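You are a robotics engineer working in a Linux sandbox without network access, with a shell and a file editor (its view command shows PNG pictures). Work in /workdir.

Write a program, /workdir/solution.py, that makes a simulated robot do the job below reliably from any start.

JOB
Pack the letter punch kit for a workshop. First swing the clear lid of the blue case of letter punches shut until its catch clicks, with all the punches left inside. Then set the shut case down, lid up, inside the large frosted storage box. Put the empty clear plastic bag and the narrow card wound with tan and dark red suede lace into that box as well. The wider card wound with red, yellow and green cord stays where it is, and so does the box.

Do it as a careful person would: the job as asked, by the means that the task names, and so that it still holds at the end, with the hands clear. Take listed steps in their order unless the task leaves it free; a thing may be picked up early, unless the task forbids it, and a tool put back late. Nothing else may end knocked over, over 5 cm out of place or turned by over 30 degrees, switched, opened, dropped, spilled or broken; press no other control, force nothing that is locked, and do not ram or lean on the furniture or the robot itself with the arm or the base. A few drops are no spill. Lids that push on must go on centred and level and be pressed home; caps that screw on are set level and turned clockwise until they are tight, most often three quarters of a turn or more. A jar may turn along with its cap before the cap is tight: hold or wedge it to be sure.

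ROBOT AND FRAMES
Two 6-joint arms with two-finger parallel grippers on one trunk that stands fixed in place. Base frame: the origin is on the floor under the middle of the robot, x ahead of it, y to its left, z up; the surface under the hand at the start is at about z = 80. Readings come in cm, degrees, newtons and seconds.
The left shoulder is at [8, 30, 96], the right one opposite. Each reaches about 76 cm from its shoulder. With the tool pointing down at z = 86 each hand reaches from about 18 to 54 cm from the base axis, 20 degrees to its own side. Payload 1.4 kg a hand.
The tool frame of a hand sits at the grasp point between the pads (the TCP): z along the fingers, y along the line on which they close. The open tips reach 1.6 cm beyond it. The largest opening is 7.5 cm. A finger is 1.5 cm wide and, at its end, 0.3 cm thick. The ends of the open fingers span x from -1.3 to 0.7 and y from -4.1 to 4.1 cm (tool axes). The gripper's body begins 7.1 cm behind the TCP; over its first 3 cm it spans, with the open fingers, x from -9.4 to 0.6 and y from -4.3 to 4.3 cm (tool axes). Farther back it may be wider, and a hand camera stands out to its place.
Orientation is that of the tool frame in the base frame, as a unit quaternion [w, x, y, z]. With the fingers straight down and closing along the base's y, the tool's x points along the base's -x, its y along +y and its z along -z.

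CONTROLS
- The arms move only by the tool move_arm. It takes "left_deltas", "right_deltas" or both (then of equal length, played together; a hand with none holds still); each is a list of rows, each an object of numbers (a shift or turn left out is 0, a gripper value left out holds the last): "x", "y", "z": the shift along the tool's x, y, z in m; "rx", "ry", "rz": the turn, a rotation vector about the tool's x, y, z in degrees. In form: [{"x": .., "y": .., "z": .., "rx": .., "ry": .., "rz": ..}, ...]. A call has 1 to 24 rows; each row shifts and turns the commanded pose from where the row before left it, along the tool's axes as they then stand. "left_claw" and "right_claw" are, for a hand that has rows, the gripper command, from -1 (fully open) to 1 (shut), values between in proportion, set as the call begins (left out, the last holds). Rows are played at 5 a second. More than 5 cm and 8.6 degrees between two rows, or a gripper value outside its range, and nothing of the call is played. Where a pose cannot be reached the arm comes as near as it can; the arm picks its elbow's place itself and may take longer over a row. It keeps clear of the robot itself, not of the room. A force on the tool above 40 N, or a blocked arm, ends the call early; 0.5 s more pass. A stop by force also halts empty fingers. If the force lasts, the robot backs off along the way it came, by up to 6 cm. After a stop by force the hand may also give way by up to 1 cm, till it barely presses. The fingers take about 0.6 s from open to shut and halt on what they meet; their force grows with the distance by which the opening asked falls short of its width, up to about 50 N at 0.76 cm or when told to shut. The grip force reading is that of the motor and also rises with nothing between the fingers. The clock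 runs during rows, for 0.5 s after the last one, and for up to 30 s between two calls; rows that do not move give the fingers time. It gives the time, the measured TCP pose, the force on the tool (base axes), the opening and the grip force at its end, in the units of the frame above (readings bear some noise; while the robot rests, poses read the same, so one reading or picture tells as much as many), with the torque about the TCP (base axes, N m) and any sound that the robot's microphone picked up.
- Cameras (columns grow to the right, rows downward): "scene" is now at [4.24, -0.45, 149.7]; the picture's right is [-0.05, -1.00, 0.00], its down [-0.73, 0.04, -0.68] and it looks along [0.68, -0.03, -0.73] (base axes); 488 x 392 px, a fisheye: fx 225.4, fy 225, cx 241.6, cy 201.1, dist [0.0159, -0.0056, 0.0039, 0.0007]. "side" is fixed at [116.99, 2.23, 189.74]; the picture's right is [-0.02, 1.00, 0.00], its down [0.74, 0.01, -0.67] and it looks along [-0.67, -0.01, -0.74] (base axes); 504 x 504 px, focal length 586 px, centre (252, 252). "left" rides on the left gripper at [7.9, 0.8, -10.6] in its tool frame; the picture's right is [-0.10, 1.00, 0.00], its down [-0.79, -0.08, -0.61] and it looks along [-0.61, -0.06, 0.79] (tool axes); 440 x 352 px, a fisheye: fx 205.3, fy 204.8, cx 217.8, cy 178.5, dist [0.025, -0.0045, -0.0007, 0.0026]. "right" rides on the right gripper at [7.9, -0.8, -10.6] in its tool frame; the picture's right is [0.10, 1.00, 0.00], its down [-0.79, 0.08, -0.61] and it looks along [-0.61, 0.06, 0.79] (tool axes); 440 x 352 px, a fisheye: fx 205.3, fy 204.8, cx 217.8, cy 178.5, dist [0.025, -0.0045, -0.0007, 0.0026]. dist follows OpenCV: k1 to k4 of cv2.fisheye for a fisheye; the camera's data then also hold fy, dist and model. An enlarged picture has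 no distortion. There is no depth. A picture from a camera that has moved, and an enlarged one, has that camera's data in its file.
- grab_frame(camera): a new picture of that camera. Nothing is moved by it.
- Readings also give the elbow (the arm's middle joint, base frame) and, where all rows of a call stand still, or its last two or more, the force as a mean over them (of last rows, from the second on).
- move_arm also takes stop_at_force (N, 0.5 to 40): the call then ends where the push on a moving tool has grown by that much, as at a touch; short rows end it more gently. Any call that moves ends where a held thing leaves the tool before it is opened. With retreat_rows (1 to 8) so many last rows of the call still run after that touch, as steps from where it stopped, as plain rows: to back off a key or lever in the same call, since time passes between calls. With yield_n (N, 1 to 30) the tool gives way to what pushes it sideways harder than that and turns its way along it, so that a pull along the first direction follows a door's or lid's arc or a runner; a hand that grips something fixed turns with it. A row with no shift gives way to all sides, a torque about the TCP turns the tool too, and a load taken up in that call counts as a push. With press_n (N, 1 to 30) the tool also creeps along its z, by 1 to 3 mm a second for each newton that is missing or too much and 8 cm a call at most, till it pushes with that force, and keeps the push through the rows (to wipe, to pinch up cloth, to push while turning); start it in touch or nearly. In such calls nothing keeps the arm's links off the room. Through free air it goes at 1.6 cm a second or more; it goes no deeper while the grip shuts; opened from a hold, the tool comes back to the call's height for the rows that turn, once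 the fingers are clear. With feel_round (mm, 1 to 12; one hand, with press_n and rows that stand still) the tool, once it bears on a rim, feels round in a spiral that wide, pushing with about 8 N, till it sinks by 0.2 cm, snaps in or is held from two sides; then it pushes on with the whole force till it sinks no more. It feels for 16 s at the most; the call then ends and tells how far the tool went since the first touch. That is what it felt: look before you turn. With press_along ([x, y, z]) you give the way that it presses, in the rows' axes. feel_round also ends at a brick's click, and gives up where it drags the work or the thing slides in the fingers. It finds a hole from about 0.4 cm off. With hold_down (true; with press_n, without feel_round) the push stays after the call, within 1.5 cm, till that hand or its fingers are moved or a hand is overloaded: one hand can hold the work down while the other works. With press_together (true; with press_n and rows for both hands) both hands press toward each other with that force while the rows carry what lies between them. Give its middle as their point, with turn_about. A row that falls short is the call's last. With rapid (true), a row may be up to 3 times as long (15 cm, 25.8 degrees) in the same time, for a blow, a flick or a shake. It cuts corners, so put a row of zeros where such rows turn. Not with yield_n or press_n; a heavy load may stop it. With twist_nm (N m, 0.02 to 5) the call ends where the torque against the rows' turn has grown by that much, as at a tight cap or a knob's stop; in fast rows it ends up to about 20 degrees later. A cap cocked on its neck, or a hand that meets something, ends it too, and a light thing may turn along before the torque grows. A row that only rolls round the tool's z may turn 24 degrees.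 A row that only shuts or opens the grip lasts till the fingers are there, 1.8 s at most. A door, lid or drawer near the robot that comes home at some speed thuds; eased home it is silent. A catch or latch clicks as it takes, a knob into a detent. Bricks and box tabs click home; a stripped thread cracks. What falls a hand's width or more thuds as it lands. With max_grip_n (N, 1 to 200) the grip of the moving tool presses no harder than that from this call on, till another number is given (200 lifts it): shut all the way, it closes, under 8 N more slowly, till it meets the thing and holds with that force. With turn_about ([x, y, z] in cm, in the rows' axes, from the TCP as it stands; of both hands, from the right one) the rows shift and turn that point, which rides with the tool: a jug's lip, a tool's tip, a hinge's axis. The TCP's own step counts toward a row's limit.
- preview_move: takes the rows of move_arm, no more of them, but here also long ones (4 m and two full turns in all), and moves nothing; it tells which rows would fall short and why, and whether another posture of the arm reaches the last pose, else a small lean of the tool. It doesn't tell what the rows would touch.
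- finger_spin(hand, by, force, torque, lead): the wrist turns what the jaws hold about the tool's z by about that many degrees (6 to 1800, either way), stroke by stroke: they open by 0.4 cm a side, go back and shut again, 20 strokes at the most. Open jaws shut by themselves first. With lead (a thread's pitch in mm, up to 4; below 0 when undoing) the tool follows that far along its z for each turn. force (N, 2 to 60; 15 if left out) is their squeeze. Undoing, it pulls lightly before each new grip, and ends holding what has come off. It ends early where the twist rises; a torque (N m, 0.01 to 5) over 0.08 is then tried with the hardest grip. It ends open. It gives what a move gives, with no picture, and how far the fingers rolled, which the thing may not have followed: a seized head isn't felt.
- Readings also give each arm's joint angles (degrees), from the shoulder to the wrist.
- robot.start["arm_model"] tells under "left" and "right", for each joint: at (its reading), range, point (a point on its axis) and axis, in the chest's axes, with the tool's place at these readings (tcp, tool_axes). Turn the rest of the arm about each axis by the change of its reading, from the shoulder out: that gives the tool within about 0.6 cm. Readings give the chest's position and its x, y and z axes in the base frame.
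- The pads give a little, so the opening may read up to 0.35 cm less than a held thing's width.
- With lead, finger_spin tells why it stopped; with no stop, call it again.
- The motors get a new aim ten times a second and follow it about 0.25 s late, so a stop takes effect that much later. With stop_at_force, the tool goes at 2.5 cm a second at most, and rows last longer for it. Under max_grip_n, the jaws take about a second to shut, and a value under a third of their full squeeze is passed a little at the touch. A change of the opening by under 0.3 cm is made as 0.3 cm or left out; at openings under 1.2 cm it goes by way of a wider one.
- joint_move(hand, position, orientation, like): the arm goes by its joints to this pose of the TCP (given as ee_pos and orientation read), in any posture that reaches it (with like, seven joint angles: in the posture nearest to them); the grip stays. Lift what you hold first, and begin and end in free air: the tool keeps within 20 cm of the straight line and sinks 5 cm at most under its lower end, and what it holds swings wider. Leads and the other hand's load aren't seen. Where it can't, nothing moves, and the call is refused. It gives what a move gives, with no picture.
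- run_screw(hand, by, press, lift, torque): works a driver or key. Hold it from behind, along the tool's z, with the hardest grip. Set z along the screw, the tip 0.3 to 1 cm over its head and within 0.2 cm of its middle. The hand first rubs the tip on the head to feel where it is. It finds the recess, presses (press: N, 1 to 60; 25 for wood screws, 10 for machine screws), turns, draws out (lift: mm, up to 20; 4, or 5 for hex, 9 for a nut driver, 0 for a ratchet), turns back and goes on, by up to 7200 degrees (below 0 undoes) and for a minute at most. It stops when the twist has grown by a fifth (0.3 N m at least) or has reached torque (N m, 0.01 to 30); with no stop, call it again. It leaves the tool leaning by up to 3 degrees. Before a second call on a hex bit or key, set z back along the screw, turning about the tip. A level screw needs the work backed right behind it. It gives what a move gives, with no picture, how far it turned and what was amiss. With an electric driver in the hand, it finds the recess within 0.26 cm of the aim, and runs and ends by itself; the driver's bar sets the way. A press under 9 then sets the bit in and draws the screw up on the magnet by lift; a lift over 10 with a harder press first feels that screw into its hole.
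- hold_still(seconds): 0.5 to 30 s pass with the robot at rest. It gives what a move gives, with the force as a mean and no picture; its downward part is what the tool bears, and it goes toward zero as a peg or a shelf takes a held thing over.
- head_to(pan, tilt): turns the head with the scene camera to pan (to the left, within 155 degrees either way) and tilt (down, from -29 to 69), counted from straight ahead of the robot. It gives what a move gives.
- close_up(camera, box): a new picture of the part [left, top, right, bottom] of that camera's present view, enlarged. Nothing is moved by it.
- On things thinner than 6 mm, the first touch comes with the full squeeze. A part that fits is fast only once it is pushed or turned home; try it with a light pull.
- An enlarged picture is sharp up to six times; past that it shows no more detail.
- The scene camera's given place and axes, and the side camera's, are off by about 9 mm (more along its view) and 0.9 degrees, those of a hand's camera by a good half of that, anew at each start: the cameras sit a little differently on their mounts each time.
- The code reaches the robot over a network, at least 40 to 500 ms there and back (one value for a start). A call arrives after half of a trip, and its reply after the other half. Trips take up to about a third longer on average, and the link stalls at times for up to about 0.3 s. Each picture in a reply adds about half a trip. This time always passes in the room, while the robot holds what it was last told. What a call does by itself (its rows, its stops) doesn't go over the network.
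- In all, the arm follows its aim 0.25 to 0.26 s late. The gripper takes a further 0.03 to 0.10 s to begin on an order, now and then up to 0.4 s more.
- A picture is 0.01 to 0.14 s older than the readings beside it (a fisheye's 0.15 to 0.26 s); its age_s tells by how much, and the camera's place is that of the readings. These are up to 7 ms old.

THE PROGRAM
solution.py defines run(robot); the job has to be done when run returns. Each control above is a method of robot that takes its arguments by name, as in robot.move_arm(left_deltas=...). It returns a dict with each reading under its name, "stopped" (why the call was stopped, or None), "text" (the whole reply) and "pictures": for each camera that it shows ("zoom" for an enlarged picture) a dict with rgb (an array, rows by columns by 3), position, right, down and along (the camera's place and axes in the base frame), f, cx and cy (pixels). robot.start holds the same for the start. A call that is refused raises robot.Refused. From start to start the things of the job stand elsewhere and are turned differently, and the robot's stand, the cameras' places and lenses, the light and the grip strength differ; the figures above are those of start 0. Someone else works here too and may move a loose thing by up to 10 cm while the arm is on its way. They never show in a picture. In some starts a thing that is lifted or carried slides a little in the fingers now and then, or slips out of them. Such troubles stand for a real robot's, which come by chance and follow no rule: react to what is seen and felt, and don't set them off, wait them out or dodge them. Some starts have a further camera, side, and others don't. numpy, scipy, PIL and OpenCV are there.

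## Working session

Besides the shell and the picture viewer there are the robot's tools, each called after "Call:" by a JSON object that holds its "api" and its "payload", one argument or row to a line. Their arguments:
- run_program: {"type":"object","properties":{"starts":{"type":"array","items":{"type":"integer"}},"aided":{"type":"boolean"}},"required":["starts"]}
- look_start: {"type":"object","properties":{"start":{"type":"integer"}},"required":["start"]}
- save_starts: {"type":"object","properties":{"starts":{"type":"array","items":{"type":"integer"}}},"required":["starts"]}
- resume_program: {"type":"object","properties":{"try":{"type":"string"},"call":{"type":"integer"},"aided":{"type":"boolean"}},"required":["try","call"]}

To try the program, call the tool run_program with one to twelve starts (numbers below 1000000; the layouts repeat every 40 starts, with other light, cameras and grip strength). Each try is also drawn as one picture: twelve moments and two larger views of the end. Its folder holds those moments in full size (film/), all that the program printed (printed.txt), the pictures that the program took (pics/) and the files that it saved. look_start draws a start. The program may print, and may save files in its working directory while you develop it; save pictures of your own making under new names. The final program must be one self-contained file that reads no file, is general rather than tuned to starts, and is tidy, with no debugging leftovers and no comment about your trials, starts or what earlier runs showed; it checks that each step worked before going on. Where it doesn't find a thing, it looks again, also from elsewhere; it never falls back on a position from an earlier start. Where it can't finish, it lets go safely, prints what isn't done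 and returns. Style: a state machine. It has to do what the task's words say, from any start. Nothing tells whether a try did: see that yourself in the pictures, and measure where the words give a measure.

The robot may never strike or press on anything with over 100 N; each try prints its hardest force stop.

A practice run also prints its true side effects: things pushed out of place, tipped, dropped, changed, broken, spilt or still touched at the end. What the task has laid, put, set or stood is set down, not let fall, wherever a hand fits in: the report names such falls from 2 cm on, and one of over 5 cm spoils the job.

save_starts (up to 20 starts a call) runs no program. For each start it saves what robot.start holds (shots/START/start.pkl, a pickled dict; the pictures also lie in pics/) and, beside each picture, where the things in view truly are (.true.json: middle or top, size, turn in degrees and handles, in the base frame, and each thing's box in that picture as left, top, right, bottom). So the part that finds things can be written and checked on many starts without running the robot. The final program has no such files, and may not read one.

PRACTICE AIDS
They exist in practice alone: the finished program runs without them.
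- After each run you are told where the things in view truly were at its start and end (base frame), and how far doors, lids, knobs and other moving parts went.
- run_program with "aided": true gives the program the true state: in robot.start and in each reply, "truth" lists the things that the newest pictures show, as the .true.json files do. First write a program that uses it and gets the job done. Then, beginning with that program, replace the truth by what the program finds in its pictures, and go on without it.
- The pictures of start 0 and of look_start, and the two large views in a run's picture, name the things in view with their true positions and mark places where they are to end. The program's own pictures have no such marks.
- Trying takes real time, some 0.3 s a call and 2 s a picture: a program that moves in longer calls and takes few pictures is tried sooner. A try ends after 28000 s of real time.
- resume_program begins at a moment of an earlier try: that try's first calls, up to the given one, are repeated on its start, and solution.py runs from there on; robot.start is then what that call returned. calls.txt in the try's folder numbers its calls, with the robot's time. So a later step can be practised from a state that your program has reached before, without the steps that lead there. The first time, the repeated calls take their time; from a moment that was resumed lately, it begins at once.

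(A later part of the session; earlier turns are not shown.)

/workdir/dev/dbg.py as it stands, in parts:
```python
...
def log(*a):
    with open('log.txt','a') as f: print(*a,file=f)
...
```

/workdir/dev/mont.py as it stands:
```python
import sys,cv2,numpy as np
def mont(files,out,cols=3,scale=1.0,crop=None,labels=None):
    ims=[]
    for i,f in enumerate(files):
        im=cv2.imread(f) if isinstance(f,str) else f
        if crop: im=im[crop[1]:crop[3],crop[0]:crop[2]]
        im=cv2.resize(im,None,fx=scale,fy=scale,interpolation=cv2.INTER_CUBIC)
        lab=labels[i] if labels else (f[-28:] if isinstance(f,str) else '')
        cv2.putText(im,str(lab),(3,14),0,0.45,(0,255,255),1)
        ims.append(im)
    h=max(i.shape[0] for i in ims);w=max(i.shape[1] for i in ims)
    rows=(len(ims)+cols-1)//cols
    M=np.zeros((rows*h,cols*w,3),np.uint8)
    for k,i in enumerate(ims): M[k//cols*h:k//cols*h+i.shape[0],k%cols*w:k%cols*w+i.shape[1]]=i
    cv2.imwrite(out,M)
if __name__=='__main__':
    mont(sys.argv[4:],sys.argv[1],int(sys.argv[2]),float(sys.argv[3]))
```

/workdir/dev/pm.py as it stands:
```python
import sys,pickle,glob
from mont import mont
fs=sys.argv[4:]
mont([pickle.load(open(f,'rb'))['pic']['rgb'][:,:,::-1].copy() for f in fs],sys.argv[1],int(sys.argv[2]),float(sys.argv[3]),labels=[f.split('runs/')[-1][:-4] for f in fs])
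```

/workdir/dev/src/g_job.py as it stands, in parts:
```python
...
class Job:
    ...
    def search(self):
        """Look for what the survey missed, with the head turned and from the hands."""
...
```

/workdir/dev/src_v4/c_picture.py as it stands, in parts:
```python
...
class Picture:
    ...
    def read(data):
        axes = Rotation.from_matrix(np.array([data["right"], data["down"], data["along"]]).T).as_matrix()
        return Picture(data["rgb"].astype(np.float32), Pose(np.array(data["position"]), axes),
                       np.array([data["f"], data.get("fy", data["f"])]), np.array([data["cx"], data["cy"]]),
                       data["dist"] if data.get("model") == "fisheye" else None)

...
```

```bash
cd /workdir/dev; cat src/a_geometry.py src/c_picture.py src/d_things.py; cat load.py build.sh dbg.py
```

```text
"""Packs the letter punch kit: latches the case, then puts it, the bag and the lace card into the storage box.

The scene camera surveys the bench while the arms are folded away. A planner picks the hand, the grasp and the
place for each thing, by way of a free spot on the table where one hand cannot do it at once. The hand cameras
steer the last part of each approach, and a new survey checks every step before the next one begins.
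"""
from collections import Counter
from dataclasses import dataclass, field, replace
from enum import Enum, auto
from itertools import product

import cv2
import numpy as np
from scipy import ndimage, optimize
from scipy.spatial.transform import Rotation

# All lengths are in cm and all angles in degrees, in the base frame unless said otherwise.
TABLE_Z = 80.0
TRAVEL_Z = 96.0
BENCH_LOW, BENCH_HIGH = (20.0, -70.0), (66.0, 70.0)
UP = np.array([0.0, 0.0, 1.0])
FINGERS_DOWN = np.diag([-1.0, 1.0, -1.0])
FINGERTIP = np.array([0.0, 0.0, 1.6])
MOST_DROOP = 6.0
REACH = 58.0


# ---------------------------------------------------------------- geometry

def rot(vector):
    return Rotation.from_rotvec(vector, degrees=True).as_matrix()


def rotvec(matrix):
    return Rotation.from_matrix(matrix).as_rotvec(degrees=True)


def heading(yaw):
    return np.array([np.cos(np.radians(yaw)), np.sin(np.radians(yaw)), 0.0])


def azimuth(vector):
    return float(np.degrees(np.arctan2(vector[1], vector[0])))


def wrap(angle, period=360.0):
    return (angle + period / 2) % period - period / 2


def outside(points, half):
    """Signed distance from a rectangle round the origin, measured along its axes."""
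    return (np.abs(points[..., :2]) - half).max(-1)


def tool_axes(yaw, tilt=0.0):
    """Fingers down with the hand camera facing along yaw, then tipped forward by tilt."""
    return rot(yaw * UP) @ rot([0.0, -tilt, 0.0]) @ FINGERS_DOWN


@dataclass
class Pose:
    p: np.ndarray
    R: np.ndarray = field(default_factory=lambda: np.eye(3))

    @staticmethod
    def flat(x, y, z, yaw):
        return Pose(np.array([x, y, z], float), rot(yaw * UP))

    @property
    def yaw(self):
        return azimuth(self.R[:, 0])

    @property
    def slope(self):
        return float(np.degrees(np.arccos(np.clip(self.R[2, 2], -1, 1))))

    def __call__(self, points):
        return np.asarray(points, float) @ self.R.T + self.p

    def __matmul__(self, other):
        return Pose(self(other.p), self.R @ other.R)

    def inverse(self):
        return Pose(-self.R.T @ self.p, self.R.T)

    def moved(self, shift, turn=(0.0, 0.0, 0.0)):
        return Pose(self.p + shift, rot(turn) @ self.R)

    def toward(self, other, share):
        return self.moved(share * (other.p - self.p), share * rotvec(other.R @ self.R.T))


# ---------------------------------------------------------------- pictures

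@dataclass
class Picture:
    rgb: np.ndarray
    camera: Pose
    focal: np.ndarray
    centre: np.ndarray
    fisheye: list

    @staticmethod
    def read(data):
        axes = Rotation.from_matrix(np.array([data["right"], data["down"], data["along"]]).T).as_matrix()
        return Picture(data["rgb"].astype(np.float32), Pose(np.array(data["position"]), axes),
                       np.array([data["f"], data.get("fy", data["f"])]), np.array([data["cx"], data["cy"]]),
                       data["dist"] if data.get("model") == "fisheye" else None)

    def project(self, points):
        local = self.camera.inverse()(points)
        if self.fisheye is None:
            return self.centre + self.focal * local[..., :2] / np.maximum(local[..., 2:], 1e-3)
        radius = np.maximum(np.linalg.norm(local[..., :2], axis=-1, keepdims=True), 1e-9)
        angle = np.minimum(np.arctan2(radius, local[..., 2:]), 1.5)
        bent = angle * np.polyval([*self.fisheye[::-1], 1.0], angle ** 2)
        return self.centre + self.focal * local[..., :2] * bent / radius

    def sample(self, points):
        """Colours at a two-dimensional array of points; not a number outside the picture."""
        pixels = self.project(points).astype(np.float32)
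        return cv2.remap(self.rgb, pixels, None, cv2.INTER_LINEAR, borderValue=(np.nan,) * 4)

    def blurred(self, sigma):
        return replace(self, rgb=cv2.GaussianBlur(self.rgb, (0, 0), sigma))


def polyline(corners, spacing=1.2):
    corners = np.array(corners, float)
    return np.vstack([np.linspace(a, b, int(np.linalg.norm(b - a) / spacing) + 2)
                      for a, b in zip(corners, corners[1:])])


def edge(start, end, bright, spacing=0.4):
    """Points along a straight edge, each with the direction to its bright side and that of the edge."""
    points = polyline([start, end], spacing)
    along = (points[-1] - points[0]) / np.linalg.norm(points[-1] - points[0])
    normal = bright - along * (along @ bright)
    return np.stack(np.broadcast_arrays(points, normal / np.linalg.norm(normal), along), 1)


def fit_edges(picture, pose, edges, tone, reaches, doubt, smear=0.0):
    """Move a model's edges onto those of the picture; gives the pose and the share of points that agree.

    tone turns colours into brightness, reaches are the search widths of the rounds, doubt is how far
    the pose may be off in three shifts and three turns, and smear averages along the edges.
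    """
    points, normals, tangents = edges.transpose(1, 0, 2)
    doubt, change = np.array(doubt, float), np.zeros(6)

    def moved(amounts):
        return pose.moved(amounts[:3] * doubt[:3], amounts[3:] * doubt[3:])

    for reach in reaches:
        now = moved(change)
        offsets = np.linspace(-reach, reach, 33)
        lines = points[:, None] + offsets[:, None] * normals[:, None]
        profile = np.mean([tone(picture.sample(now(lines + shift * tangents[:, None])))
                           for shift in np.linspace(-smear, smear, 7 if smear else 1)], axis=0)
        slope = np.nan_to_num(ndimage.gaussian_filter1d(profile, 1.5, axis=1, order=1, mode="nearest"))
        peak = np.maximum(slope - 0.6 * slope.max(1, keepdims=True), 0) ** 2
        peak *= np.abs(np.arange(33) - slope.argmax(1)[:, None]) <= 3
        found = peak @ offsets / np.maximum(peak.sum(1), 1e-12)
        strength = np.clip(slope.max(1) / (np.percentile(slope.max(1), 60) + 1e-9), 0, 1)
        target = picture.project(now(points + found[:, None] * normals))
        along = picture.project(now(points + 0.05 * tangents)) - picture.project(now(points))
        across = along[:, ::-1] * [1, -1] / (np.linalg.norm(along, axis=1, keepdims=True) + 1e-9)
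        scale = np.abs(((picture.project(now(points + normals * reach / 6))
                         - picture.project(now(points))) * across).sum(1)) + 0.2

        def misses(amounts):
            return ((picture.project(moved(amounts)(points)) - target) * across).sum(1) / scale

        weight = strength
        for _ in range(4):
            change = optimize.least_squares(lambda amounts: np.r_[weight * misses(amounts), amounts], change,
                                            method="lm", max_nfev=30).x
            weight = strength / np.sqrt(1 + misses(change) ** 2) ** 1.5
    return moved(change), float(np.mean((np.abs(misses(change)) < 1.5) & (strength > 0.25)))


def tones(rgb):
    """Brightness and two measures of hue; a colour cast only adds a constant to each."""
    r, g, b = np.moveaxis(np.log(np.asarray(rgb, np.float32) + 20), -1, 0)
    return np.stack([(r + g + b) / 3, r - b, 2 * (r - g)], -1)


def grid(low, high, cell, z):
    x, y = np.meshgrid(*(np.arange(a, b + cell / 2, cell) for a, b in zip(low[:2], high[:2])), indexing="ij")
    return np.stack([x, y, np.full_like(x, z)], -1)


def top_view(picture, points):
    """The tones of a picture at a grid of points, smoothed to the grid's cell."""
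    middle = points[len(points) // 2, points.shape[1] // 2]
    cell = picture.focal[0] * np.linalg.norm(points[1, 0] - points[0, 0]) / np.linalg.norm(middle - picture.camera.p)
    return tones(picture.blurred(0.4 * cell).sample(points))


def peaks(scores, spacing, count):
    """The best cells of a stack of score maps, each the best of its neighbourhood, with their layers."""
    best, layers = np.max(scores, 0), np.argmax(scores, 0)
    cells = np.argwhere(best == ndimage.maximum_filter(best, spacing))
    cells = cells[np.argsort(-best[tuple(cells.T)])[:count]]
    return [(tuple(cell), layers[tuple(cell)]) for cell in cells]


class Look:
    """A thing seen from above, made of level patches (x0, x1, y0, y1, z, colour); later ones cover earlier."""

    def __init__(self, *patches):
        bounds = np.array([patch[:4] for patch in patches])
        points = grid(bounds[:, ::2].min(0) + 0.1, bounds[:, 1::2].max(0), 0.2, np.nan).reshape(-1, 3)
        colours = np.zeros_like(points)
        for x0, x1, y0, y1, z, colour in patches:
            covered = ((points[:, :2] >= (x0, y0)) & (points[:, :2] < (x1, y1))).all(1)
            points[covered, 2], colours[covered] = z, colour
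        used = np.isfinite(points[:, 2])
        self.points, self.tones = points[used], tones(colours[used])
        self.tones -= self.tones.mean(0)
        self.z = float(np.median(self.points[:, 2]))

    def search(self, picture, low, high, floor, yaws=range(0, 360, 8), count=1):
        """The places between two corners that are most like the thing, each the best of its neighbourhood."""
        cell = 0.5
        reach = int(np.linalg.norm(self.points[:, :2], axis=1).max() / cell) + 8
        points = grid(np.subtract(low[:2], reach * cell), np.add(high[:2], reach * cell), cell, floor + self.z)
        image = top_view(picture, points)
        image = np.nan_to_num(image - np.nanmedian(image, axis=(0, 1)))
        ray = points.mean((0, 1)) - picture.camera.p
        scores = []
        for yaw in yaws:
            turned = self.points @ rot(yaw * UP).T
            flat = turned[:, :2] - (turned[:, 2:] - self.z) * np.clip(ray[:2] / ray[2], -1, 1)
            cells = tuple(np.clip(np.round(flat / cell).astype(int) + reach, 0, 2 * reach).T)
            weight, pattern = np.zeros((2 * reach + 1,) * 2), np.zeros((2 * reach + 1,) * 2 + (3,))
            np.add.at(weight, cells, 1.0)
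            np.add.at(pattern, cells, self.tones)
            agree = sum(cv2.filter2D(image[..., i], -1, pattern[..., i]) for i in range(3))
            spread = (cv2.filter2D((image ** 2).sum(-1), -1, weight)
                      - (cv2.filter2D(image, -1, weight) ** 2).sum(-1) / weight.sum())
            scores.append(self.correlation(agree, spread)[reach:-reach, reach:-reach])
        points = points[reach:-reach, reach:-reach]
        return [Pose.flat(*points[place][:2], floor, yaws[turn]) for place, turn in peaks(scores, 16, count)]

    def correlation(self, agree, spread):
        power = (self.tones ** 2).sum()
        return agree / np.sqrt((np.maximum(spread, 0) + 0.05 * power) * power)

    def refine(self, picture, pose, close=False):
        """The correlation and the pose that fits best; from close by, the thing's size also tells its distance."""
        ray = pose.p + self.z * UP - picture.camera.p
        smooth = picture.blurred(0.15 * picture.focal[0] / np.linalg.norm(ray))

        def moved(change):
            return (pose @ Pose.flat(change[0], change[1], 0.0, 8 * change[2])).moved(change[3:].sum() * ray / ray[2])

        def misfit(change):
            seen = tones(smooth.sample(moved(change)(self.points)[None]))[0]
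            seen = np.nan_to_num(seen - np.nan_to_num(seen).sum(0) / max(np.isfinite(seen[:, 0]).sum(), 1))
            return 0.02 * (change[3:] ** 2).sum() - self.correlation((seen * self.tones).sum(), (seen ** 2).sum())

        fit = climb(misfit, 4 if close else 3, 0.5)
        return -float(fit.fun), moved(fit.x)


def climb(misfit, count, step):
    return optimize.minimize(misfit, np.zeros(count), method="Nelder-Mead", options=dict(
        initial_simplex=step * (np.vstack([np.zeros(count), np.eye(count)]) - 0.25), xatol=0.02, fatol=1e-3))


# ---------------------------------------------------------------- what the things look like

WOOD = (200, 160, 105)
PALENESS = np.float32([0.2, 1.0, 0.0])  # the mix of tones in which the wood's grain cancels
X, Y = np.eye(3)[:2]

# The case: x points to its hinge, and the label on its shut lid has a white part and a dark band.
LID_TOP = 5.65
LABEL_X, LABEL_Y = (-3.26, 1.19, 3.13), (-4.45, 7.37)
LABEL_MIDDLE = np.array([0.0, np.mean(LABEL_Y), LID_TOP])
SHUT_CASE = Look((-3.0, 3.0, -7.6, 0.0, 4.6, (65, 65, 62)), (3.0, 4.4, -4.0, 7.0, LID_TOP, WOOD),
                 (*LABEL_X[:2], *LABEL_Y, LID_TOP, (240, 230, 200)), (*LABEL_X[1:], *LABEL_Y, LID_TOP, (55, 53, 48)))
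OPEN_CASE = Look((-6.0, 5.0, -10.0, 10.0, 1.8, WOOD), (-4.0, 3.6, -8.4, 8.4, 1.8, (55, 58, 60)),
                 (6.7, 8.2, -4.4, 7.3, 9.0, (240, 230, 200)))
LABEL_EDGES = np.vstack(
    [edge((x, LABEL_Y[0] + 0.4, LID_TOP), (x, LABEL_Y[1] - 0.4, LID_TOP), bright)
     for x, bright in zip(LABEL_X, (X, -X, X))]
    + [edge((LABEL_X[0] + 0.3, y, LID_TOP), (LABEL_X[1] - 0.3, y, LID_TOP), bright, 0.2)
       for y, bright in zip(LABEL_Y, (Y, -Y))])

# The narrow card: dark red, tan and black lace, then a grey tab with a pale label toward its y.
LACE_CARD = Look((-4.2, 4.2, -6.6, 6.4, 1.4, WOOD), (-2.9, 2.9, -5.3, -1.0, 1.7, (70, 66, 52)),
                 (-2.8, 2.8, -1.0, 5.0, 1.0, (80, 76, 60)), (-1.4, 1.5, 1.1, 3.5, 1.0, (170, 160, 130)),
                 (-2.9, 2.9, -4.4, -2.7, 2.1, (85, 45, 35)), (-3.0, 3.0, -2.7, -0.6, 2.1, (165, 120, 75)),
                 (-3.0, 3.0, -0.6, 0.7, 1.8, (65, 55, 42)))

# The outline of the open fingers as a hand camera sees them, in the tool frame.
FINGER_EDGES = np.vstack([part for side in (1, -1) for part in (
    edge((0.6, side * 4.13, 1.2), (0.6, side * 4.54, -1.0), side * Y, 0.2),
    edge((0.6, side * 4.54, -1.0), (0.6, side * 5.38, -3.0), side * Y, 0.2),
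    edge((-1.16, side * 3.75, 0.8), (-3.07, side * 3.75, -2.0), -side * Y, 0.2),
    edge((0.6, side * 3.8, 1.65), (0.6, side * 3.98, 1.65), UP, 0.03))])


def warmth(rgb):
    return np.log(np.maximum(2 * rgb[..., 0] - rgb[..., 2], 1) + 8)


def whiteness(rgb):
    return np.sqrt(rgb @ np.float32([0.2, 0.2, 0.6]))


def label_pose(picture, case):
    """The pose of the shut case in all six freedoms, and the share of the label's edges that is seen."""
    edges = LABEL_EDGES - [LABEL_MIDDLE, np.zeros(3), np.zeros(3)]
    pose, agreement = fit_edges(picture, case @ Pose(LABEL_MIDDLE), edges, whiteness,
                                (1.0, 0.7, 0.4, 0.2, 0.15), (1, 1, 1, 4, 4, 4))
    return agreement, pose @ Pose(-LABEL_MIDDLE)


class BoxOutline:
    """The frosted box in a picture: its rim and its bottom edge are faint pale lines with a small step across."""

    RIM = np.array([8.78, 16.5, 10.35])
    BOTTOM = np.array([8.1, 15.7, 0.15])

    def __init__(self, picture, near, width):
        self.width = width
        self.stretch = min(int(np.ceil(5 / width ** 2)), 20)
        blur = 0.25 * width * picture.focal[0] / np.linalg.norm(near - picture.camera.p)
        self.picture = replace(picture, rgb=tones(picture.rgb)).blurred(max(blur, 0.6))
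        rows = []
        for loop in (self.BOTTOM, self.RIM):
            for across, along, stretches in ((0, 1, 3), (1, 0, 2)):
                for side in (1, -1):
                    for share in np.linspace(-1, 1, stretches * self.stretch):
                        place = np.ones(3)
                        place[across], place[along] = side, share * (1 - 2 / self.BOTTOM[along])
                        rows.append((loop * place, side * np.eye(3)[across]))
        self.lines = np.array(rows).transpose(1, 0, 2)

    def scores(self, places, R):
        offsets, outward = self.lines @ R.T
        points = places[:, None] + offsets
        inner, middle, outer = (self.picture.sample(points + k * self.width * outward) for k in (-1, 0, 1))
        step, ridge = inner - outer, (inner + outer) / 2 - middle
        faint = np.exp(-(step[..., 0] / 0.4) ** 2 - (step[..., 1] / 0.25) ** 2)

        def by_stretch(evidence):
            return np.nan_to_num(np.tanh(evidence) * faint).reshape(len(places), -1, self.stretch).mean(-1)

        return (by_stretch(ridge @ PALENESS / 0.03) + 0.5 * np.abs(by_stretch(step @ PALENESS / 0.06))
                + 0.25 * np.abs(by_stretch(step[..., 0] / 0.1))).mean(-1)

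    def search(self, low, high, floor, turns, spacing, count):
        points = grid(low, high, self.width, floor)
        scores = [self.scores(points.reshape(-1, 3), R).reshape(points.shape[:2]) for R in turns]
        return [Pose(points[cell], turns[turn]) for cell, turn in peaks(scores, spacing, count)]

    def refine(self, pose, tilts):
        """The score and the pose that fits best; the distance, and the slope if tilts, are left free."""
        ray = pose.p + 3 * UP - self.picture.camera.p

        def moved(change):
            turn = np.r_[change[4:] if tilts else (0, 0), change[3]]
            return pose.moved(np.r_[change[:2], 0] + 1.5 * change[2] * ray / ray[2], 4 * turn)

        def misfit(change):
            return 0.005 * (change[2:] ** 2).sum() - self.scores(moved(change).p[None], moved(change).R)[0]

        fit = climb(misfit, 6 if tilts else 4, 0.6)
        return -float(fit.fun), moved(fit.x)


def find_bag(picture, low, high, floor, allowed=None):
    """The score and place of the patch that is paler, but not much brighter or darker, than all around it."""
    cell, reach = 0.5, 20
    points = grid(np.subtract(low[:2], reach * cell), np.add(high[:2], reach * cell), cell, floor + 1.5)
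    image = top_view(picture, points)
    core = ndimage.median_filter(np.nan_to_num(image, nan=9.0), (9, 9, 1))
    ring = [np.round(18.5 * heading(yaw)[:2]).astype(int) for yaw in range(0, 360, 15)]
    around = np.array([np.roll(image, -offset, (0, 1)) for offset in ring])
    darker, paler, _ = np.moveaxis(around - core, -1, 0)
    votes = np.nan_to_num(np.tanh(paler / 0.08) * np.exp(-(darker / 0.25) ** 2 - (paler / 0.5) ** 4))
    scores = ndimage.gaussian_filter(votes.mean(0), 1.5)
    if allowed is not None:
        scores *= allowed(points)
    (cell, _), = peaks([scores[reach:-reach, reach:-reach]], 5, 1)
    cell = tuple(np.add(cell, reach))
    contrast = np.nan_to_num(np.nanmedian(paler[(..., *cell)]))
    alike = (np.abs(image - core[cell])[..., :2] < (0.25, max(0.5 * contrast, 0.02))).all(-1)
    place = points[cell]
    for _ in range(4):
        patch = alike & (np.linalg.norm(points - place, axis=-1) < 7.5)
        place = points[patch].mean(0) if patch.any() else place
    return float(scores[cell]), Pose.flat(*place[:2], floor, 0.0)


def find_new_film(before, after, box):
    """How much paler a patch of the box's floor has become between two pictures, and its place."""
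    points = box(grid(-BOX_INNER_FLOOR, BOX_INNER_FLOOR, 0.5, 2.0))
    paler = (top_view(before, points) - top_view(after, points))[..., 1]
    scores = ndimage.median_filter(np.nan_to_num(paler - np.median(np.nan_to_num(paler))), 9)[4:-4, 4:-4]
    place = points[4:-4, 4:-4][scores >= scores.max() - 0.5 * abs(scores.max())].mean(0)
    return float(scores.max()), Pose.flat(*place[:2], TABLE_Z + BOX_FLOOR_Z, 0.0)


def bare_top(picture, things):
    """A function that tells how far points lie inside the wood of the table, bare but for the given things."""
    cell = 0.5
    points = grid(BENCH_LOW, BENCH_HIGH, cell, TABLE_Z)
    image = top_view(picture, points)
    wood = np.nanmedian(image[(np.abs(points[..., :2] - (42, 10)) < (9, 30)).all(-1)], axis=0)
    bare = (np.abs(image - wood) < (0.25, 0.11, 0.12)).all(-1)
    rays = picture.camera.p - points
    for kind, pose in things.items():
        for height in (0.0, kind.height):
            bare |= outside(pose.inverse()(points + height * rays / rays[..., 2:]), kind.half) < 1.5
    depths = cell * ndimage.distance_transform_edt(ndimage.binary_closing(bare, iterations=2))

    def room(places):
        return ndimage.map_coordinates(depths, ((places[:, :2] - BENCH_LOW) / cell).T, order=0)

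    return room
import pickle,glob,json,os,time
_D=os.path.dirname(os.path.abspath(__file__))
for _f in sorted(glob.glob(_D+'/src/*.py')): exec(compile(open(_f).read(),_f,'exec'))
def truths(s):
    T={}
    for f in glob.glob(f'{_D}/../shots/{s%40}/pics/*.true.json'):
        for t in json.load(open(f))['things']:
            if t['name']!='letter punch' and 'top' not in t: T[t['name']]=t
    return T
def bench_from(T):
    c=T['letter punch case'];b=T['frosted storage box'];k=T['suede lace card'];g=T['clear cord bag']
    case=Pose.flat(*c['centre'][:2],c['foot_top_z'][0],c['yaw']+90); case=case@Pose.flat(0.2,0,0,0)
    return Bench(Pose.flat(*b['centre'][:2],80,wrap(b['yaw']+90,180)),{CASE:case,BAG:Pose.flat(*g['centre'][:2],80,0),CARD:Pose.flat(*k['centre'][:2],k['foot_top_z'][0],k['yaw'])},T['punch case lid']['now'])
class FakeRobot:
    def __init__(s,n): s.start=pickle.load(open(f'{_D}/../shots/{n}/start.pkl','rb'))
def P(f):
    d=pickle.load(open(f,'rb')); p=Picture.read(d['pic']); p.d=d; p.name=f.split('runs/')[-1][:-4]
    p.T={t['name']:t for t in d['truth'] or [] if t['name']!='letter punch' and 'top' not in t}
    if d['cam'] in('left','right'):
        r=d['read'];w,x,y,z=r[d['cam']+'_orientation'];p.tool=Pose(np.array(r[d['cam']+'_ee_pos']),Rotation.from_quat([x,y,z,w]).as_matrix())
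    return p
def G(pat): return sorted(glob.glob(_D+'/../runs/'+pat))
def draw(p,pts,col=(0,255,0),im=None,s=1):
    if im is None: im=cv2.resize(np.clip(p.rgb,0,255).astype(np.uint8)[:,:,::-1],None,fx=s,fy=s,interpolation=cv2.INTER_CUBIC)
    for u in p.project(np.reshape(pts,(-1,3))):
        if np.isfinite(u).all(): cv2.circle(im,tuple(int(v) for v in ((u+.5)*s-.5)*16),8,col,-1,cv2.LINE_AA,4)
    return im
from mont import mont
def calib(d):
    out={}
    for f in glob.glob(d+'/p00[68]_*cal.pkl'):
        p=P(f);p.camera=p.tool.inverse()@p.camera
        out[p.d['cam']]=fit_edges(p,Pose(np.zeros(3)),FINGER_EDGES,warmth,(0.9,0.5,0.25,0.15),(0.4,0.4,0.4,0.6,0.6,0.6))[0]
    return out
def fixcam(p,C):
    p.camera=p.tool@C[p.d['cam']].inverse()@p.tool.inverse()@p.camera
def mounts(d):
    out={}
    for side,n in (('left',0),('right',0)):
        p=P(sorted(glob.glob(f'{d}/p*_{side}*.pkl'))[1]);m=p.tool.inverse()@p.camera;p.camera=m
        C,a=max((fit_edges(p,Pose(np.array(x)),FINGER_EDGES,warmth,(0.9,0.5,0.25,0.15),(0.4,0.4,0.4,0.6,0.6,0.6)) for x in [(0.,0,0),*product((-.6,.6),repeat=3)]),key=lambda f:f[1])
        out[side]=C.inverse()@m;out[side+'C']=(C,a)
    return out
MNT={}
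def H(f):
    d=os.path.dirname(f)
    if d not in MNT: MNT[d]=mounts(d)
    p=P(f);p.camera=p.tool@MNT[d][p.d['cam']];return p
def tcase(T):
    c=T['letter punch case'];return Pose.flat(*c['centre'][:2],c['centre'][2]-1.4,c['yaw']+90)@Pose.flat(0.2,0,0,0)
NOTES=[]
def note(*a): NOTES.append(a)
#!/bin/bash
# no arguments: the final program (note() lines stripped); with dbg.py etc.: a logged practice build
if [ $# -eq 0 ]; then
  cat /workdir/dev/src/*.py | grep -vE '^\s*note\(' > /workdir/solution.py
else
  cat /workdir/dev/src/*.py "$@" > /workdir/solution.py
fi
python3 -m py_compile /workdir/solution.py


import pickle as _pk, os as _os
_LOG=[]
def log(*a):
    with open('log.txt','a') as f: print(*a,file=f)
_call=Link.call
def _logged(self,control,**kw):
    r=_call(self,control,**kw)
    self.n=getattr(self,'n',0)+1
    if r.get('truth'): self.truth=r['truth']
    if r.get('pictures'):
        tag=getattr(self,'tag','')
        _pk.dump({'pic':list(r['pictures'].values())[0],'cam':kw['camera'],'read':{k:v for k,v in self.readings.items() if k not in('pictures','text','truth','arm_model')},'truth':r.get('truth')},open(f'p{self.n:03d}_{kw["camera"]}{tag}.pkl','wb'))
    if control=='move_arm': self.last=(kw,r)
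    return r
Link.call=_logged
_hinit=Hand.__init__
def _hi(self,link,side):
    _hinit(self,link,side); link.hands={**getattr(link,'hands',{}),side:self}
Hand.__init__=_hi
def truth(link,name):
    for t in getattr(link,'truth',link.robot.start.get('truth')):
        if t['name']==name and 'centre' in t: return t
_step=Job.step
def _ls(self,state):
    t=self.transfer
    log('==',state.name,*((t.kind.name,t.hand.side,'src',t.source.p.round(1),round(t.source.yaw),'tgt',t.target.p.round(1),round(t.target.yaw),'box' if t.into_box else 'table','tilt',round(np.degrees(np.arcsin(-t.grasp.R[2,0])))) if state is State.APPROACH else ()))
    return _step(self,state)
Job.step=_ls

def _fmt(v):
    if isinstance(v,Pose): return f"<{v.p[0]:.2f} {v.p[1]:.2f} {v.p[2]:.2f} y{v.yaw:.1f}"+(f" t{rotvec(rot(-v.yaw*UP)@v.R)[:2].round(1)}>" if v.slope>0.01 else ">")
    if isinstance(v,np.ndarray): return str(v.round(2))
    if isinstance(v,float): return f"{v:.2f}"
    return str(v)
def note(*a): log('   >',*map(_fmt,a))
_seen={}
_SHORT={'punch case lid':'LID','letter punch case':'CASE','clear cord bag':'BAG','frosted storage box':'BOX','suede lace card':'CARD'}
_logged0=Link.call
def _logged2(self,control,**kw):
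    r=_logged0(self,control,**kw)
    if r.get('pictures'):
        ch=[]
        for t in r.get('truth') or []:
            if t['name'] in _SHORT and 'top' not in t and 'centre' in t:
                v=(t['centre'],t.get('yaw'),t.get('tilt'),t.get('now'),t.get('top_z'))
                if _seen.get(t['name'])!=v: _seen[t['name']]=v;ch.append(f"{_SHORT[t['name']]} {[x for x in v if x is not None]}")
        log(f"[{self.n}] pic {kw['camera']} {kw.get('box','')}",*(['TRUTH']+ch if ch else []))
    return r
Link.call=_logged2

_play0=Hand._play
def _play1(self,poses,still,**o):
    ok=_play0(self,poses,still,**o)
    kw,r=self.link.last;h=self.side
    ex=[l for l in r['text'].split('\n') if not l.startswith(('left_','right_','chest','head','clock','left joints','right joints','truth'))]
    log(f"[{self.link.n}] t={r['clock']} {h} rows={len(kw[h+'_deltas'])} p={r[h+'_ee_pos']} lag={(self.pose.p-self.aim.p).round(2)} {rotvec(self.pose.R@self.aim.R.T).round(1)} F={r[h+'_ft_force']} w={r[h+'_width']} g={r[h+'_finger_force']}",r['stopped'] or '',ex or '')
    return ok
Hand._play=_play1
```

```bash
cd /workdir; grep -n "hand wide\|hand label\|hand case\|STATE\|TRUTH" runs/025_start158/log.txt | head -60; cat dev/anom.py; cat dev/lg.sh
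```

```text
5:[5] pic left  TRUTH LID [[54.1, 0.0, 85.7], 105.0] CASE [[47.3, 0.0, 81.4], -90.0, 0] BAG [[47.5, 19.0, 81.2], 84.6] BOX [[48.7, -32.0, 85.2], -97.0, 0] CARD [[43.7, 38.8, 81.2], -39.0, 0]
29:   > hand wide 0.79 <47.39 1.81 80.00 y-1.2> 0.79 <47.39 1.81 80.00 y-1.2>
31:   > hand case 0.76 <47.41 1.71 80.00 y-1.2>
50:[41] pic scene  TRUTH LID [[47.9, 0.0, 84.7], -0.0] CASE [[47.7, 0.0, 81.4], -92.0, 0]
66:   > hand wide 0.47 <47.55 -1.47 80.00 y0.3> 0.57 <54.32 -12.25 80.00 y11.4>
68:   > hand case 0.57 <54.35 -12.63 80.00 y10.8>
70:   > hand label 0.51 <53.91 -10.98 80.84 y10.0 t[ 1. -3.]>
91:   > hand wide 0.44 <47.49 -1.27 80.00 y0.2> 0.57 <53.60 -9.77 80.00 y11.7>
93:   > hand case 0.58 <54.08 -13.20 80.00 y11.5>
95:   > hand label 0.55 <54.69 -14.79 78.95 y10.5 t[ 2.4 -2.4]>
116:   > hand wide 0.49 <47.33 -1.46 80.00 y-2.6> 0.57 <51.56 -12.38 80.00 y12.5>
118:   > hand case 0.56 <47.49 1.51 80.00 y-3.3>
120:   > hand label 0.82 <47.25 1.68 79.31 y-3.0 t[2.3 4.2]>
124:   > hand label 0.91 <47.65 1.00 79.35 y-2.8 t[1.5 3.5]>
128:   > hand label 0.95 <47.69 0.70 79.38 y-2.9 t[1.1 3.3]>
132:   > hand label 0.93 <47.71 0.67 79.34 y-2.9 t[1.1 3.5]>
136:   > hand label 0.91 <47.79 0.68 79.32 y-2.9 t[1.2 3.8]>
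140:   > hand label 0.92 <47.81 0.65 79.34 y-2.9 t[1.  3.8]>
144:   > hand label 0.91 <47.84 0.69 79.34 y-2.9 t[1.  3.8]>
180:[127] pic scene  TRUTH LID [[43.0, 1.8, 84.7], -0.0] CASE [[42.8, 1.8, 81.4], -89.0, 0]
201:   > hand wide 0.91 <43.26 2.79 80.00 y1.5> 0.91 <43.26 2.79 80.00 y1.5>
203:   > hand case 0.91 <43.21 2.83 80.00 y1.6>
205:   > hand label 0.95 <43.15 2.68 80.58 y2.0 t[ 0.9 -1.2]>
209:   > hand label 0.75 <43.38 2.56 80.51 y2.0 t[ 1.4 -1.1]>
213:   > hand label 0.82 <43.33 2.58 80.50 y1.9 t[ 1.8 -1.2]>
217:   > hand label 0.75 <43.30 2.59 80.45 y1.9 t[ 1.8 -1. ]>
221:   > hand label 0.83 <43.16 2.67 80.39 y1.9 t[ 2.  -0.2]>
229:   > hand label 0.75 <43.29 2.68 80.52 y2.0 t[ 1.6 -1.2]>
233:   > hand label 0.83 <43.18 2.79 80.51 y2.1 t[ 1.7 -1.3]>
237:   > hand label 0.81 <43.09 2.80 80.44 y2.1 t[ 1.9 -0.6]>
241:   > hand label 0.82 <43.03 2.83 80.42 y2.2 t[ 2. -0.]>
255:[177] pic right [97, 162, 349, 245] TRUTH LID [[42.1, 1.2, 99.0], 0.1] CASE [[41.9, 1.1, 95.8], -89.0, 2]
259:[179] pic scene [247, 122, 404, 235] TRUTH LID [[49.4, -26.0, 100.4], 0.1] CASE [[49.1, -26.1, 97.1], -98.0, 3]
266:[185] pic right [94, 150, 351, 246] TRUTH LID [[48.5, -27.6, 87.2], 0.1] CASE [[48.2, -27.7, 84.0], -97.0, 2]
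284:[199] pic scene  TRUTH LID [[49.1, -25.7, 85.1], -0.0] CASE [[48.9, -25.7, 81.8], -98.0, 0]
337:[234] pic scene  TRUTH BAG [[44.9, 0.3, 81.4], 85.1]
381:[262] pic scene [247, 122, 404, 235] TRUTH BAG [[48.4, -40.1, 99.7], 103.5]
398:[274] pic scene  TRUTH BAG [[47.6, -40.2, 81.8], 85.5]
414:   > hand wide 0.76 <42.55 37.84 80.00 y-36.3> 0.76 <42.55 37.84 80.00 y-36.3>
441:[300] pic scene  TRUTH CARD [[44.0, 41.0, 81.2], -44.0, 0]
457:   > hand wide 0.75 <42.82 40.02 80.00 y-41.5> 0.75 <42.82 40.02 80.00 y-41.5>
500:[338] pic scene  TRUTH CARD [[45.1, -0.9, 81.2], -93.0, 0]
521:   > hand wide 0.78 <45.08 0.08 80.00 y-89.1> 0.78 <45.08 0.08 80.00 y-89.1>
543:[363] pic scene [248, 122, 404, 235] TRUTH CARD [[47.9, -40.7, 96.2], 170.0, 2]
563:[378] pic scene  TRUTH BAG [[50.5, -41.2, 81.0], 83.0] CARD [[47.4, -41.0, 81.7], 170.0, 2]
import re,sys
from collections import Counter
for d in sys.argv[1:]:
    prev=None;ev=[];mins={};kind='';last=''
    def lo(k,v): mins[k]=min(mins.get(k,9),v)
    blk=[]
    for l in open(d+'/log.txt'):
        if l.startswith('=='):
            w=l.split();s=w[1]
            if s=='APPROACH': kind=w[2]
            if s=='RECOVER': ev.append(f'R:{kind}@{prev}')
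            if s=='SEARCH': ev.append('SEARCH')
            if s=='ALIGN' and prev=='GRASP': ev.append('re:'+kind)
            if s=='SHUT_LID': ev.append('lid')
            if s=='RELEASE' and prev!='SET_DOWN': ev.append('rel@'+prev)
            prev=s
        m=re.match(r'\s+> (calibrated|hand box|hand label|hand card|hand case|hand bag|held) (\S+)',l)
        if m: lo(m[1].replace('hand ','h'),float(m[2]))
        m=re.match(r'\s+> plan \w+ \S+ (\S+)',l)
        if m: lo('plan',float(m[1]))
        if 'out of reach' in l: ev.append('reach')
    lim=dict(calibrated=.68,hbox=.62,hlabel=.62,hcard=.55,hcase=.6,hbag=.55,held=.45,plan=.3)
    c=Counter(ev); c['lid']-=1
    print(d.split('/')[-1],{k:v for k,v in c.items() if v},{k:v for k,v in mins.items() if v<lim[k]})
#!/bin/bash
# short log view: lg.sh RUNDIR FROM TO  (call numbers);  with 4th arg: notes only
sed -E 's/ dq=\[[^]]*\]//; s/ rows=[0-9]+//; s/  +/ /g; s/t=[0-9.]+ //; s/ g=[0-9.]+//; s/\[ /[/g; s/ \]/]/g' "$1/log.txt" | awk -v a=${2:-0} -v b=${3:-9999} '{ if (match($0,/^\[[0-9]+\]/)) n=substr($0,2,RLENGTH-2)+0; if (n>=a && n<=b) print }' | if [ -n "$4" ]; then grep -vE '^\[[0-9]+\] (left|right) .*w=[0-9.]+ *$' | grep -vE '^\[[0-9]+\] pic [a-z]+ (\[[0-9, ]+\])? *$' | sed -E 's/pic [a-z]+ (\[[0-9, ]+\])? ?//' | grep -vE '^== (DECIDE|PLAN)'; else sed -E 's/ F=\[[^]]*\]//' | grep -vE '^\[[0-9]+\] pic [a-z]+ (\[[0-9, ]+\])? *$'; fi | cut -c1-${W:-170}
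```

```bash
cd /workdir/dev; W=150 ./lg.sh ../runs/025_start158 40 85; ls ../runs/025_start158/*.pkl | sed -n 10,30p; python3 pm.py view/a.png 3 1.2 ../runs/025_start158/p049*.pkl ../runs/025_start158/p050*.pkl ../runs/025_start158/p051*.pkl ../runs/025_start158/p07[7-9]*.pkl
```

```text
[40] left p=[3.93, 54.18, 98.93] lag=[0.02 0.27 -0.07] [-0.2 -0.1 -0.4] w=0.0 
[41] pic scene TRUTH LID [[47.9, 0.0, 84.7], -0.0] CASE [[47.7, 0.0, 81.4], -92.0, 0]
 > box 0.85 <49.04 -30.71 80.04 y-7.3>
 > case 0.36 <45.40 -0.60 80.00 y22.7> 0.88 <48.24 0.82 80.00 y-2.4> 0.78
 > card 0.73 <43.78 39.44 80.00 y-35.8>
 > bag 0.76 <47.82 19.26 80.00 y0.0>
== DECIDE
== PLAN
 > plan case 0.33 0.76
[45] left p=[3.91, 54.23, 98.96] lag=[-0.02 0.05 0.03] [0.1 -0.1 0.2] w=7.5 
== APPROACH case left src [48.2 0.8 80.] -2 tgt [43. 3. 80.] 0 table tilt 40
[46] left p=[30.33, 30.64, 98.99] lag=[0.33 0.52 0.01] [-0.2 0.2 0.2] w=7.5 
[47] left p=[45.15, 5.88, 96.26] lag=[0.01 0.77 0.26] [0. 0.5 1.] w=7.5 
 > hand wide 0.47 <47.55 -1.47 80.00 y0.3> 0.57 <54.32 -12.25 80.00 y11.4>
 > hand case 0.57 <54.35 -12.63 80.00 y10.8>
 > hand label 0.51 <53.91 -10.98 80.84 y10.0 t[1. -3.]>
== RECOVER
== SURVEY
[53] left p=[29.99, 30.5, 98.93] lag=[0.06 0.33 -0.07] [0.3 -0.1 0.9] w=7.5 
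[54] left p=[3.84, 53.87, 99.13] lag=[-0.07 -0.04 0.13] [-0.1 0.1 0.2] w=7.5 
 > box 0.85 <49.05 -30.71 80.03 y-7.3>
 > case 0.36 <45.45 -0.69 80.00 y23.0> 0.88 <48.24 0.82 80.00 y-2.3> 0.78
 > card 0.73 <43.77 39.45 80.00 y-35.7>
 > bag 0.76 <47.85 19.26 80.00 y0.0>
== DECIDE
== PLAN
 > plan case 0.32 0.76
[59] left p=[3.82, 53.91, 99.15] lag=[-0.02 0.04 0.02] [0. 0. 0.] w=7.5 
== APPROACH case left src [48.2 0.8 80.] -2 tgt [43. 3. 80.] 0 table tilt 40
[60] left p=[29.91, 30.85, 98.92] lag=[0.01 0.49 -0.11] [0.1 0.3 -0.1] w=7.5 
[61] left p=[45.04, 7.79, 96.12] lag=[-0.11 0.6 0.12] [-0.1 -0. 0.8] w=7.5 
 > hand wide 0.44 <47.49 -1.27 80.00 y0.2> 0.57 <53.60 -9.77 80.00 y11.7>
 > hand case 0.58 <54.08 -13.20 80.00 y11.5>
 > hand label 0.55 <54.69 -14.79 78.95 y10.5 t[2.4 -2.4]>
== RECOVER
== SURVEY
[67] left p=[30.02, 30.7, 99.04] lag=[0.12 0.38 0.04] [0.3 -0.5 0.4] w=7.5 
[68] left p=[3.93, 53.94, 98.84] lag=[0.02 0.03 -0.16] [0. -0.2 -0.1] w=7.5 
 > box 0.85 <49.05 -30.70 80.04 y-7.3>
 > case 0.36 <45.46 -0.68 80.00 y23.1> 0.88 <48.24 0.82 80.00 y-2.4> 0.79
 > card 0.73 <43.78 39.45 80.00 y-35.6>
 > bag 0.75 <47.81 19.24 80.00 y0.0>
== DECIDE
== PLAN
 > plan case 0.32 0.76
[73] left p=[3.91, 53.98, 98.87] lag=[-0.02 0.04 0.03] [0. 0. 0.] w=7.5 
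== APPROACH case left src [48.2 0.8 80.] -2 tgt [43. 3. 80.] 0 table tilt 40
[74] left p=[30.14, 30.19, 98.89] lag=[0.17 0.37 -0.07] [0.2 0.2 0.1] w=7.5 
[75] left p=[43.23, 4.57, 96.19] lag=[-0.1 0.54 0.19] [0. 0. 0.8] w=7.5 
 > hand wide 0.49 <47.33 -1.46 80.00 y-2.6> 0.57 <51.56 -12.38 80.00 y12.5>
 > hand case 0.56 <47.49 1.51 80.00 y-3.3>
 > hand label 0.82 <47.25 1.68 79.31 y-3.0 t[2.3 4.2]>
[80] left p=[47.84, 1.75, 91.16] lag=[0.1 0.38 0.8] [0.1 -0.8 0.3] w=7.5 
== ALIGN
 > hand label 0.91 <47.65 1.00 79.35 y-2.8 t[1.5 3.5]>
 > align 4.20 0.41 [0.23 -0.98 -2.23] [-0.93 -0.01 0.01]
[83] left p=[48.29, 0.98, 88.64] lag=[0.32 0.56 0.52] [0.4 -0.8 0.3] w=7.5 
 > hand label 0.95 <47.69 0.70 79.38 y-2.9 t[1.1 3.3]>
 > align 2.70 -0.13 [-0.2 -0.45 -0.75] [-0.74 0.08 -0.23]
../runs/025_start158/p023_left.pkl
../runs/025_start158/p041_scene.pkl
../runs/025_start158/p042_scene.pkl
../runs/025_start158/p043_scene.pkl
../runs/025_start158/p044_scene.pkl
../runs/025_start158/p049_left.pkl
../runs/025_start158/p050_left.pkl
../runs/025_start158/p051_left.pkl
../runs/025_start158/p055_scene.pkl
../runs/025_start158/p056_scene.pkl
../runs/025_start158/p057_scene.pkl
../runs/025_start158/p058_scene.pkl
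../runs/025_start158/p063_left.pkl
../runs/025_start158/p064_left.pkl
../runs/025_start158/p065_left.pkl
../runs/025_start158/p069_scene.pkl
../runs/025_start158/p070_scene.pkl
../runs/025_start158/p071_scene.pkl
../runs/025_start158/p072_scene.pkl
../runs/025_start158/p077_left.pkl
../runs/025_start158/p078_left.pkl
```

```bash
cd /workdir/dev; cat pm.py; ls view/a.png ../view/a.png; R=../runs/025_start158; python3 pm.py ../view/a.png 3 1.1 $R/p049_left.pkl $R/p050_left.pkl $R/p051_left.pkl $R/p077_left.pkl $R/p078_left.pkl $R/p079_left.pkl
```

```text
import sys,pickle,glob
from mont import mont
fs=sys.argv[4:]
mont([pickle.load(open(f,'rb'))['pic']['rgb'][:,:,::-1].copy() for f in fs],sys.argv[1],int(sys.argv[2]),float(sys.argv[3]),labels=[f.split('runs/')[-1][:-4] for f in fs])
../view/a.png
view/a.png
```

View /workdir/view/a.png

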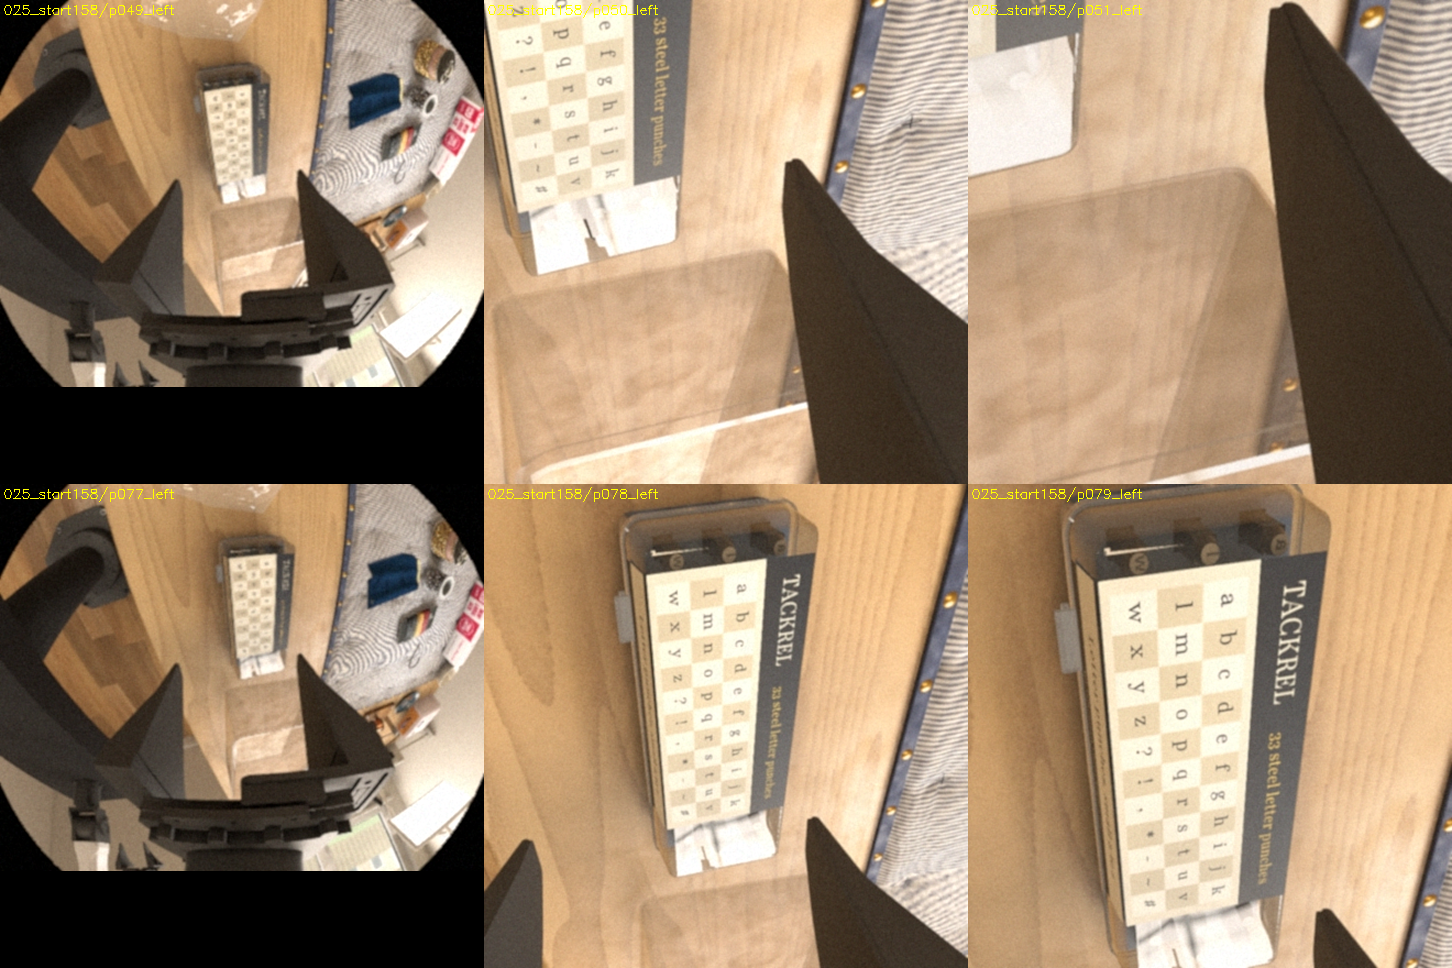

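```bash
cd /workdir; cat > dev/t_fl.py <<'E'
import re,glob
rows=[]
for d in sorted(glob.glob('runs/02[1-5]_*')):
    try: L=open(d+'/log.txt').read().split('\n')
    except: continue
    L=[l for l in L if l.startswith('   >') or l.startswith('==')]
    for i,l in enumerate(L):
        if 'hand wide' in l and 'hand case' in L[i+1]:
            w=re.findall(r'(\S+) <(\S+) (\S+)',l)
            c=float(L[i+1].split()[3])
            a=float(L[i+2].split()[3]) if 'hand label' in L[i+2] else None
            rows.append((d[5:],float(w[0][0]),float(w[1][0]),c,a,L[i+2][:12] if a is None else L[i+3][:12]))
S=[r for r in rows if r[4] is not None]
print(len(S))
for r in sorted(S,key=lambda r:r[3]+r[4])[:16]: print(r)
print('open/other')
for r in sorted([r for r in rows if r[4] is None],key=lambda r:r[3])[:8]: print(r)
rows=[]
for d in sorted(glob.glob('runs/02[1-5]_*')):
    try: L=open(d+'/log.txt').read().split('\n')
    except: continue
    L=[l for l in L if l.startswith('   >') or l.startswith('==')]
    for i,l in enumerate(L):
        if 'hand wide' in l and 'card' in L[i+1]:
            w=re.findall(r'(\S+) <(\S+) (\S+)',l)
            rows.append((d[5:],float(w[0][0]),float(w[1][0]),float(re.search(r'card (\S+)',L[i+1])[1]),L[i+2][:12]))
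print(len(rows))
for r in sorted(rows,key=lambda r:r[3])[:8]: print(r)
print([r for r in rows if r[2]>r[1]+.08])
E
python3 dev/t_fl.py
```

```text
Traceback (most recent call last):
  File "/workdir/dev/t_fl.py", line 12, in <module>
    rows.append((d[5:],float(w[0][0]),float(w[1][0]),c,a,L[i+2][:12] if a is None else L[i+3][:12]))
                                            ~^^^
IndexError: list index out of range
```

```bash
cd /workdir; sed -i 's/float(w\[1\]\[0\])/float(w[-1][0])/g' dev/t_fl.py; python3 dev/t_fl.py
```

```text
100
('023_start137', 0.59, 0.59, 0.59, 0.43, '== RECOVER')
('023_start137', 0.59, 0.59, 0.6, 0.43, '== RECOVER')
('025_start158', 0.47, 0.57, 0.57, 0.51, '== RECOVER')
('025_start158', 0.44, 0.57, 0.58, 0.55, '== RECOVER')
('022_start127', 0.73, 0.73, 0.75, 0.52, '== RECOVER')
('022_start127', 0.75, 0.75, 0.75, 0.53, '== RECOVER')
('022_start127', 0.74, 0.74, 0.75, 0.53, '== RECOVER')
('022_start127', 0.74, 0.74, 0.75, 0.53, '== RECOVER')
('022_start127', 0.74, 0.74, 0.75, 0.53, '== RECOVER')
('022_start127', 0.74, 0.74, 0.75, 0.54, '== RECOVER')
('022_start127', 0.74, 0.74, 0.75, 0.56, '== RECOVER')
('022_start127', 0.74, 0.74, 0.75, 0.56, '== RECOVER')
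('022_start127', 0.75, 0.75, 0.75, 0.56, '== RECOVER')
('022_start127', 0.75, 0.75, 0.75, 0.57, '== RECOVER')
('021_start117', 0.65, 0.65, 0.66, 0.67, '== ALIGN')
('022_start127', 0.74, 0.74, 0.75, 0.58, '== RECOVER')
open/other
('022_start130', 0.66, 0.66, 0.59, None, '== SURVEY')
('023_start132', 0.64, 0.64, 0.62, None, '== SURVEY')
('021_start122', 0.64, 0.64, 0.63, None, '== SURVEY')
('023_start127', 0.67, 0.67, 0.64, None, '== SURVEY')
('025_start159', 0.67, 0.67, 0.64, None, '== SURVEY')
('022_start127', 0.67, 0.67, 0.65, None, '== SURVEY')
('024_start149', 0.69, 0.69, 0.66, None, '== SURVEY')
('024_start152', 0.7, 0.7, 0.67, None, '== SURVEY')
130
('022_start130', 0.67, 0.67, 0.62, '== ALIGN')
('021_start118', 0.63, 0.63, 0.64, '== ALIGN')
('021_start112', 0.65, 0.65, 0.65, '== ALIGN')
('025_start161', 0.71, 0.71, 0.65, '== ALIGN')
('023_start127', 0.72, 0.72, 0.66, '== ALIGN')
('021_start113', 0.66, 0.66, 0.67, '== ALIGN')
('021_start120', 0.67, 0.67, 0.68, '== ALIGN')
('022_start119', 0.75, 0.75, 0.69, '== ALIGN')
[]
```

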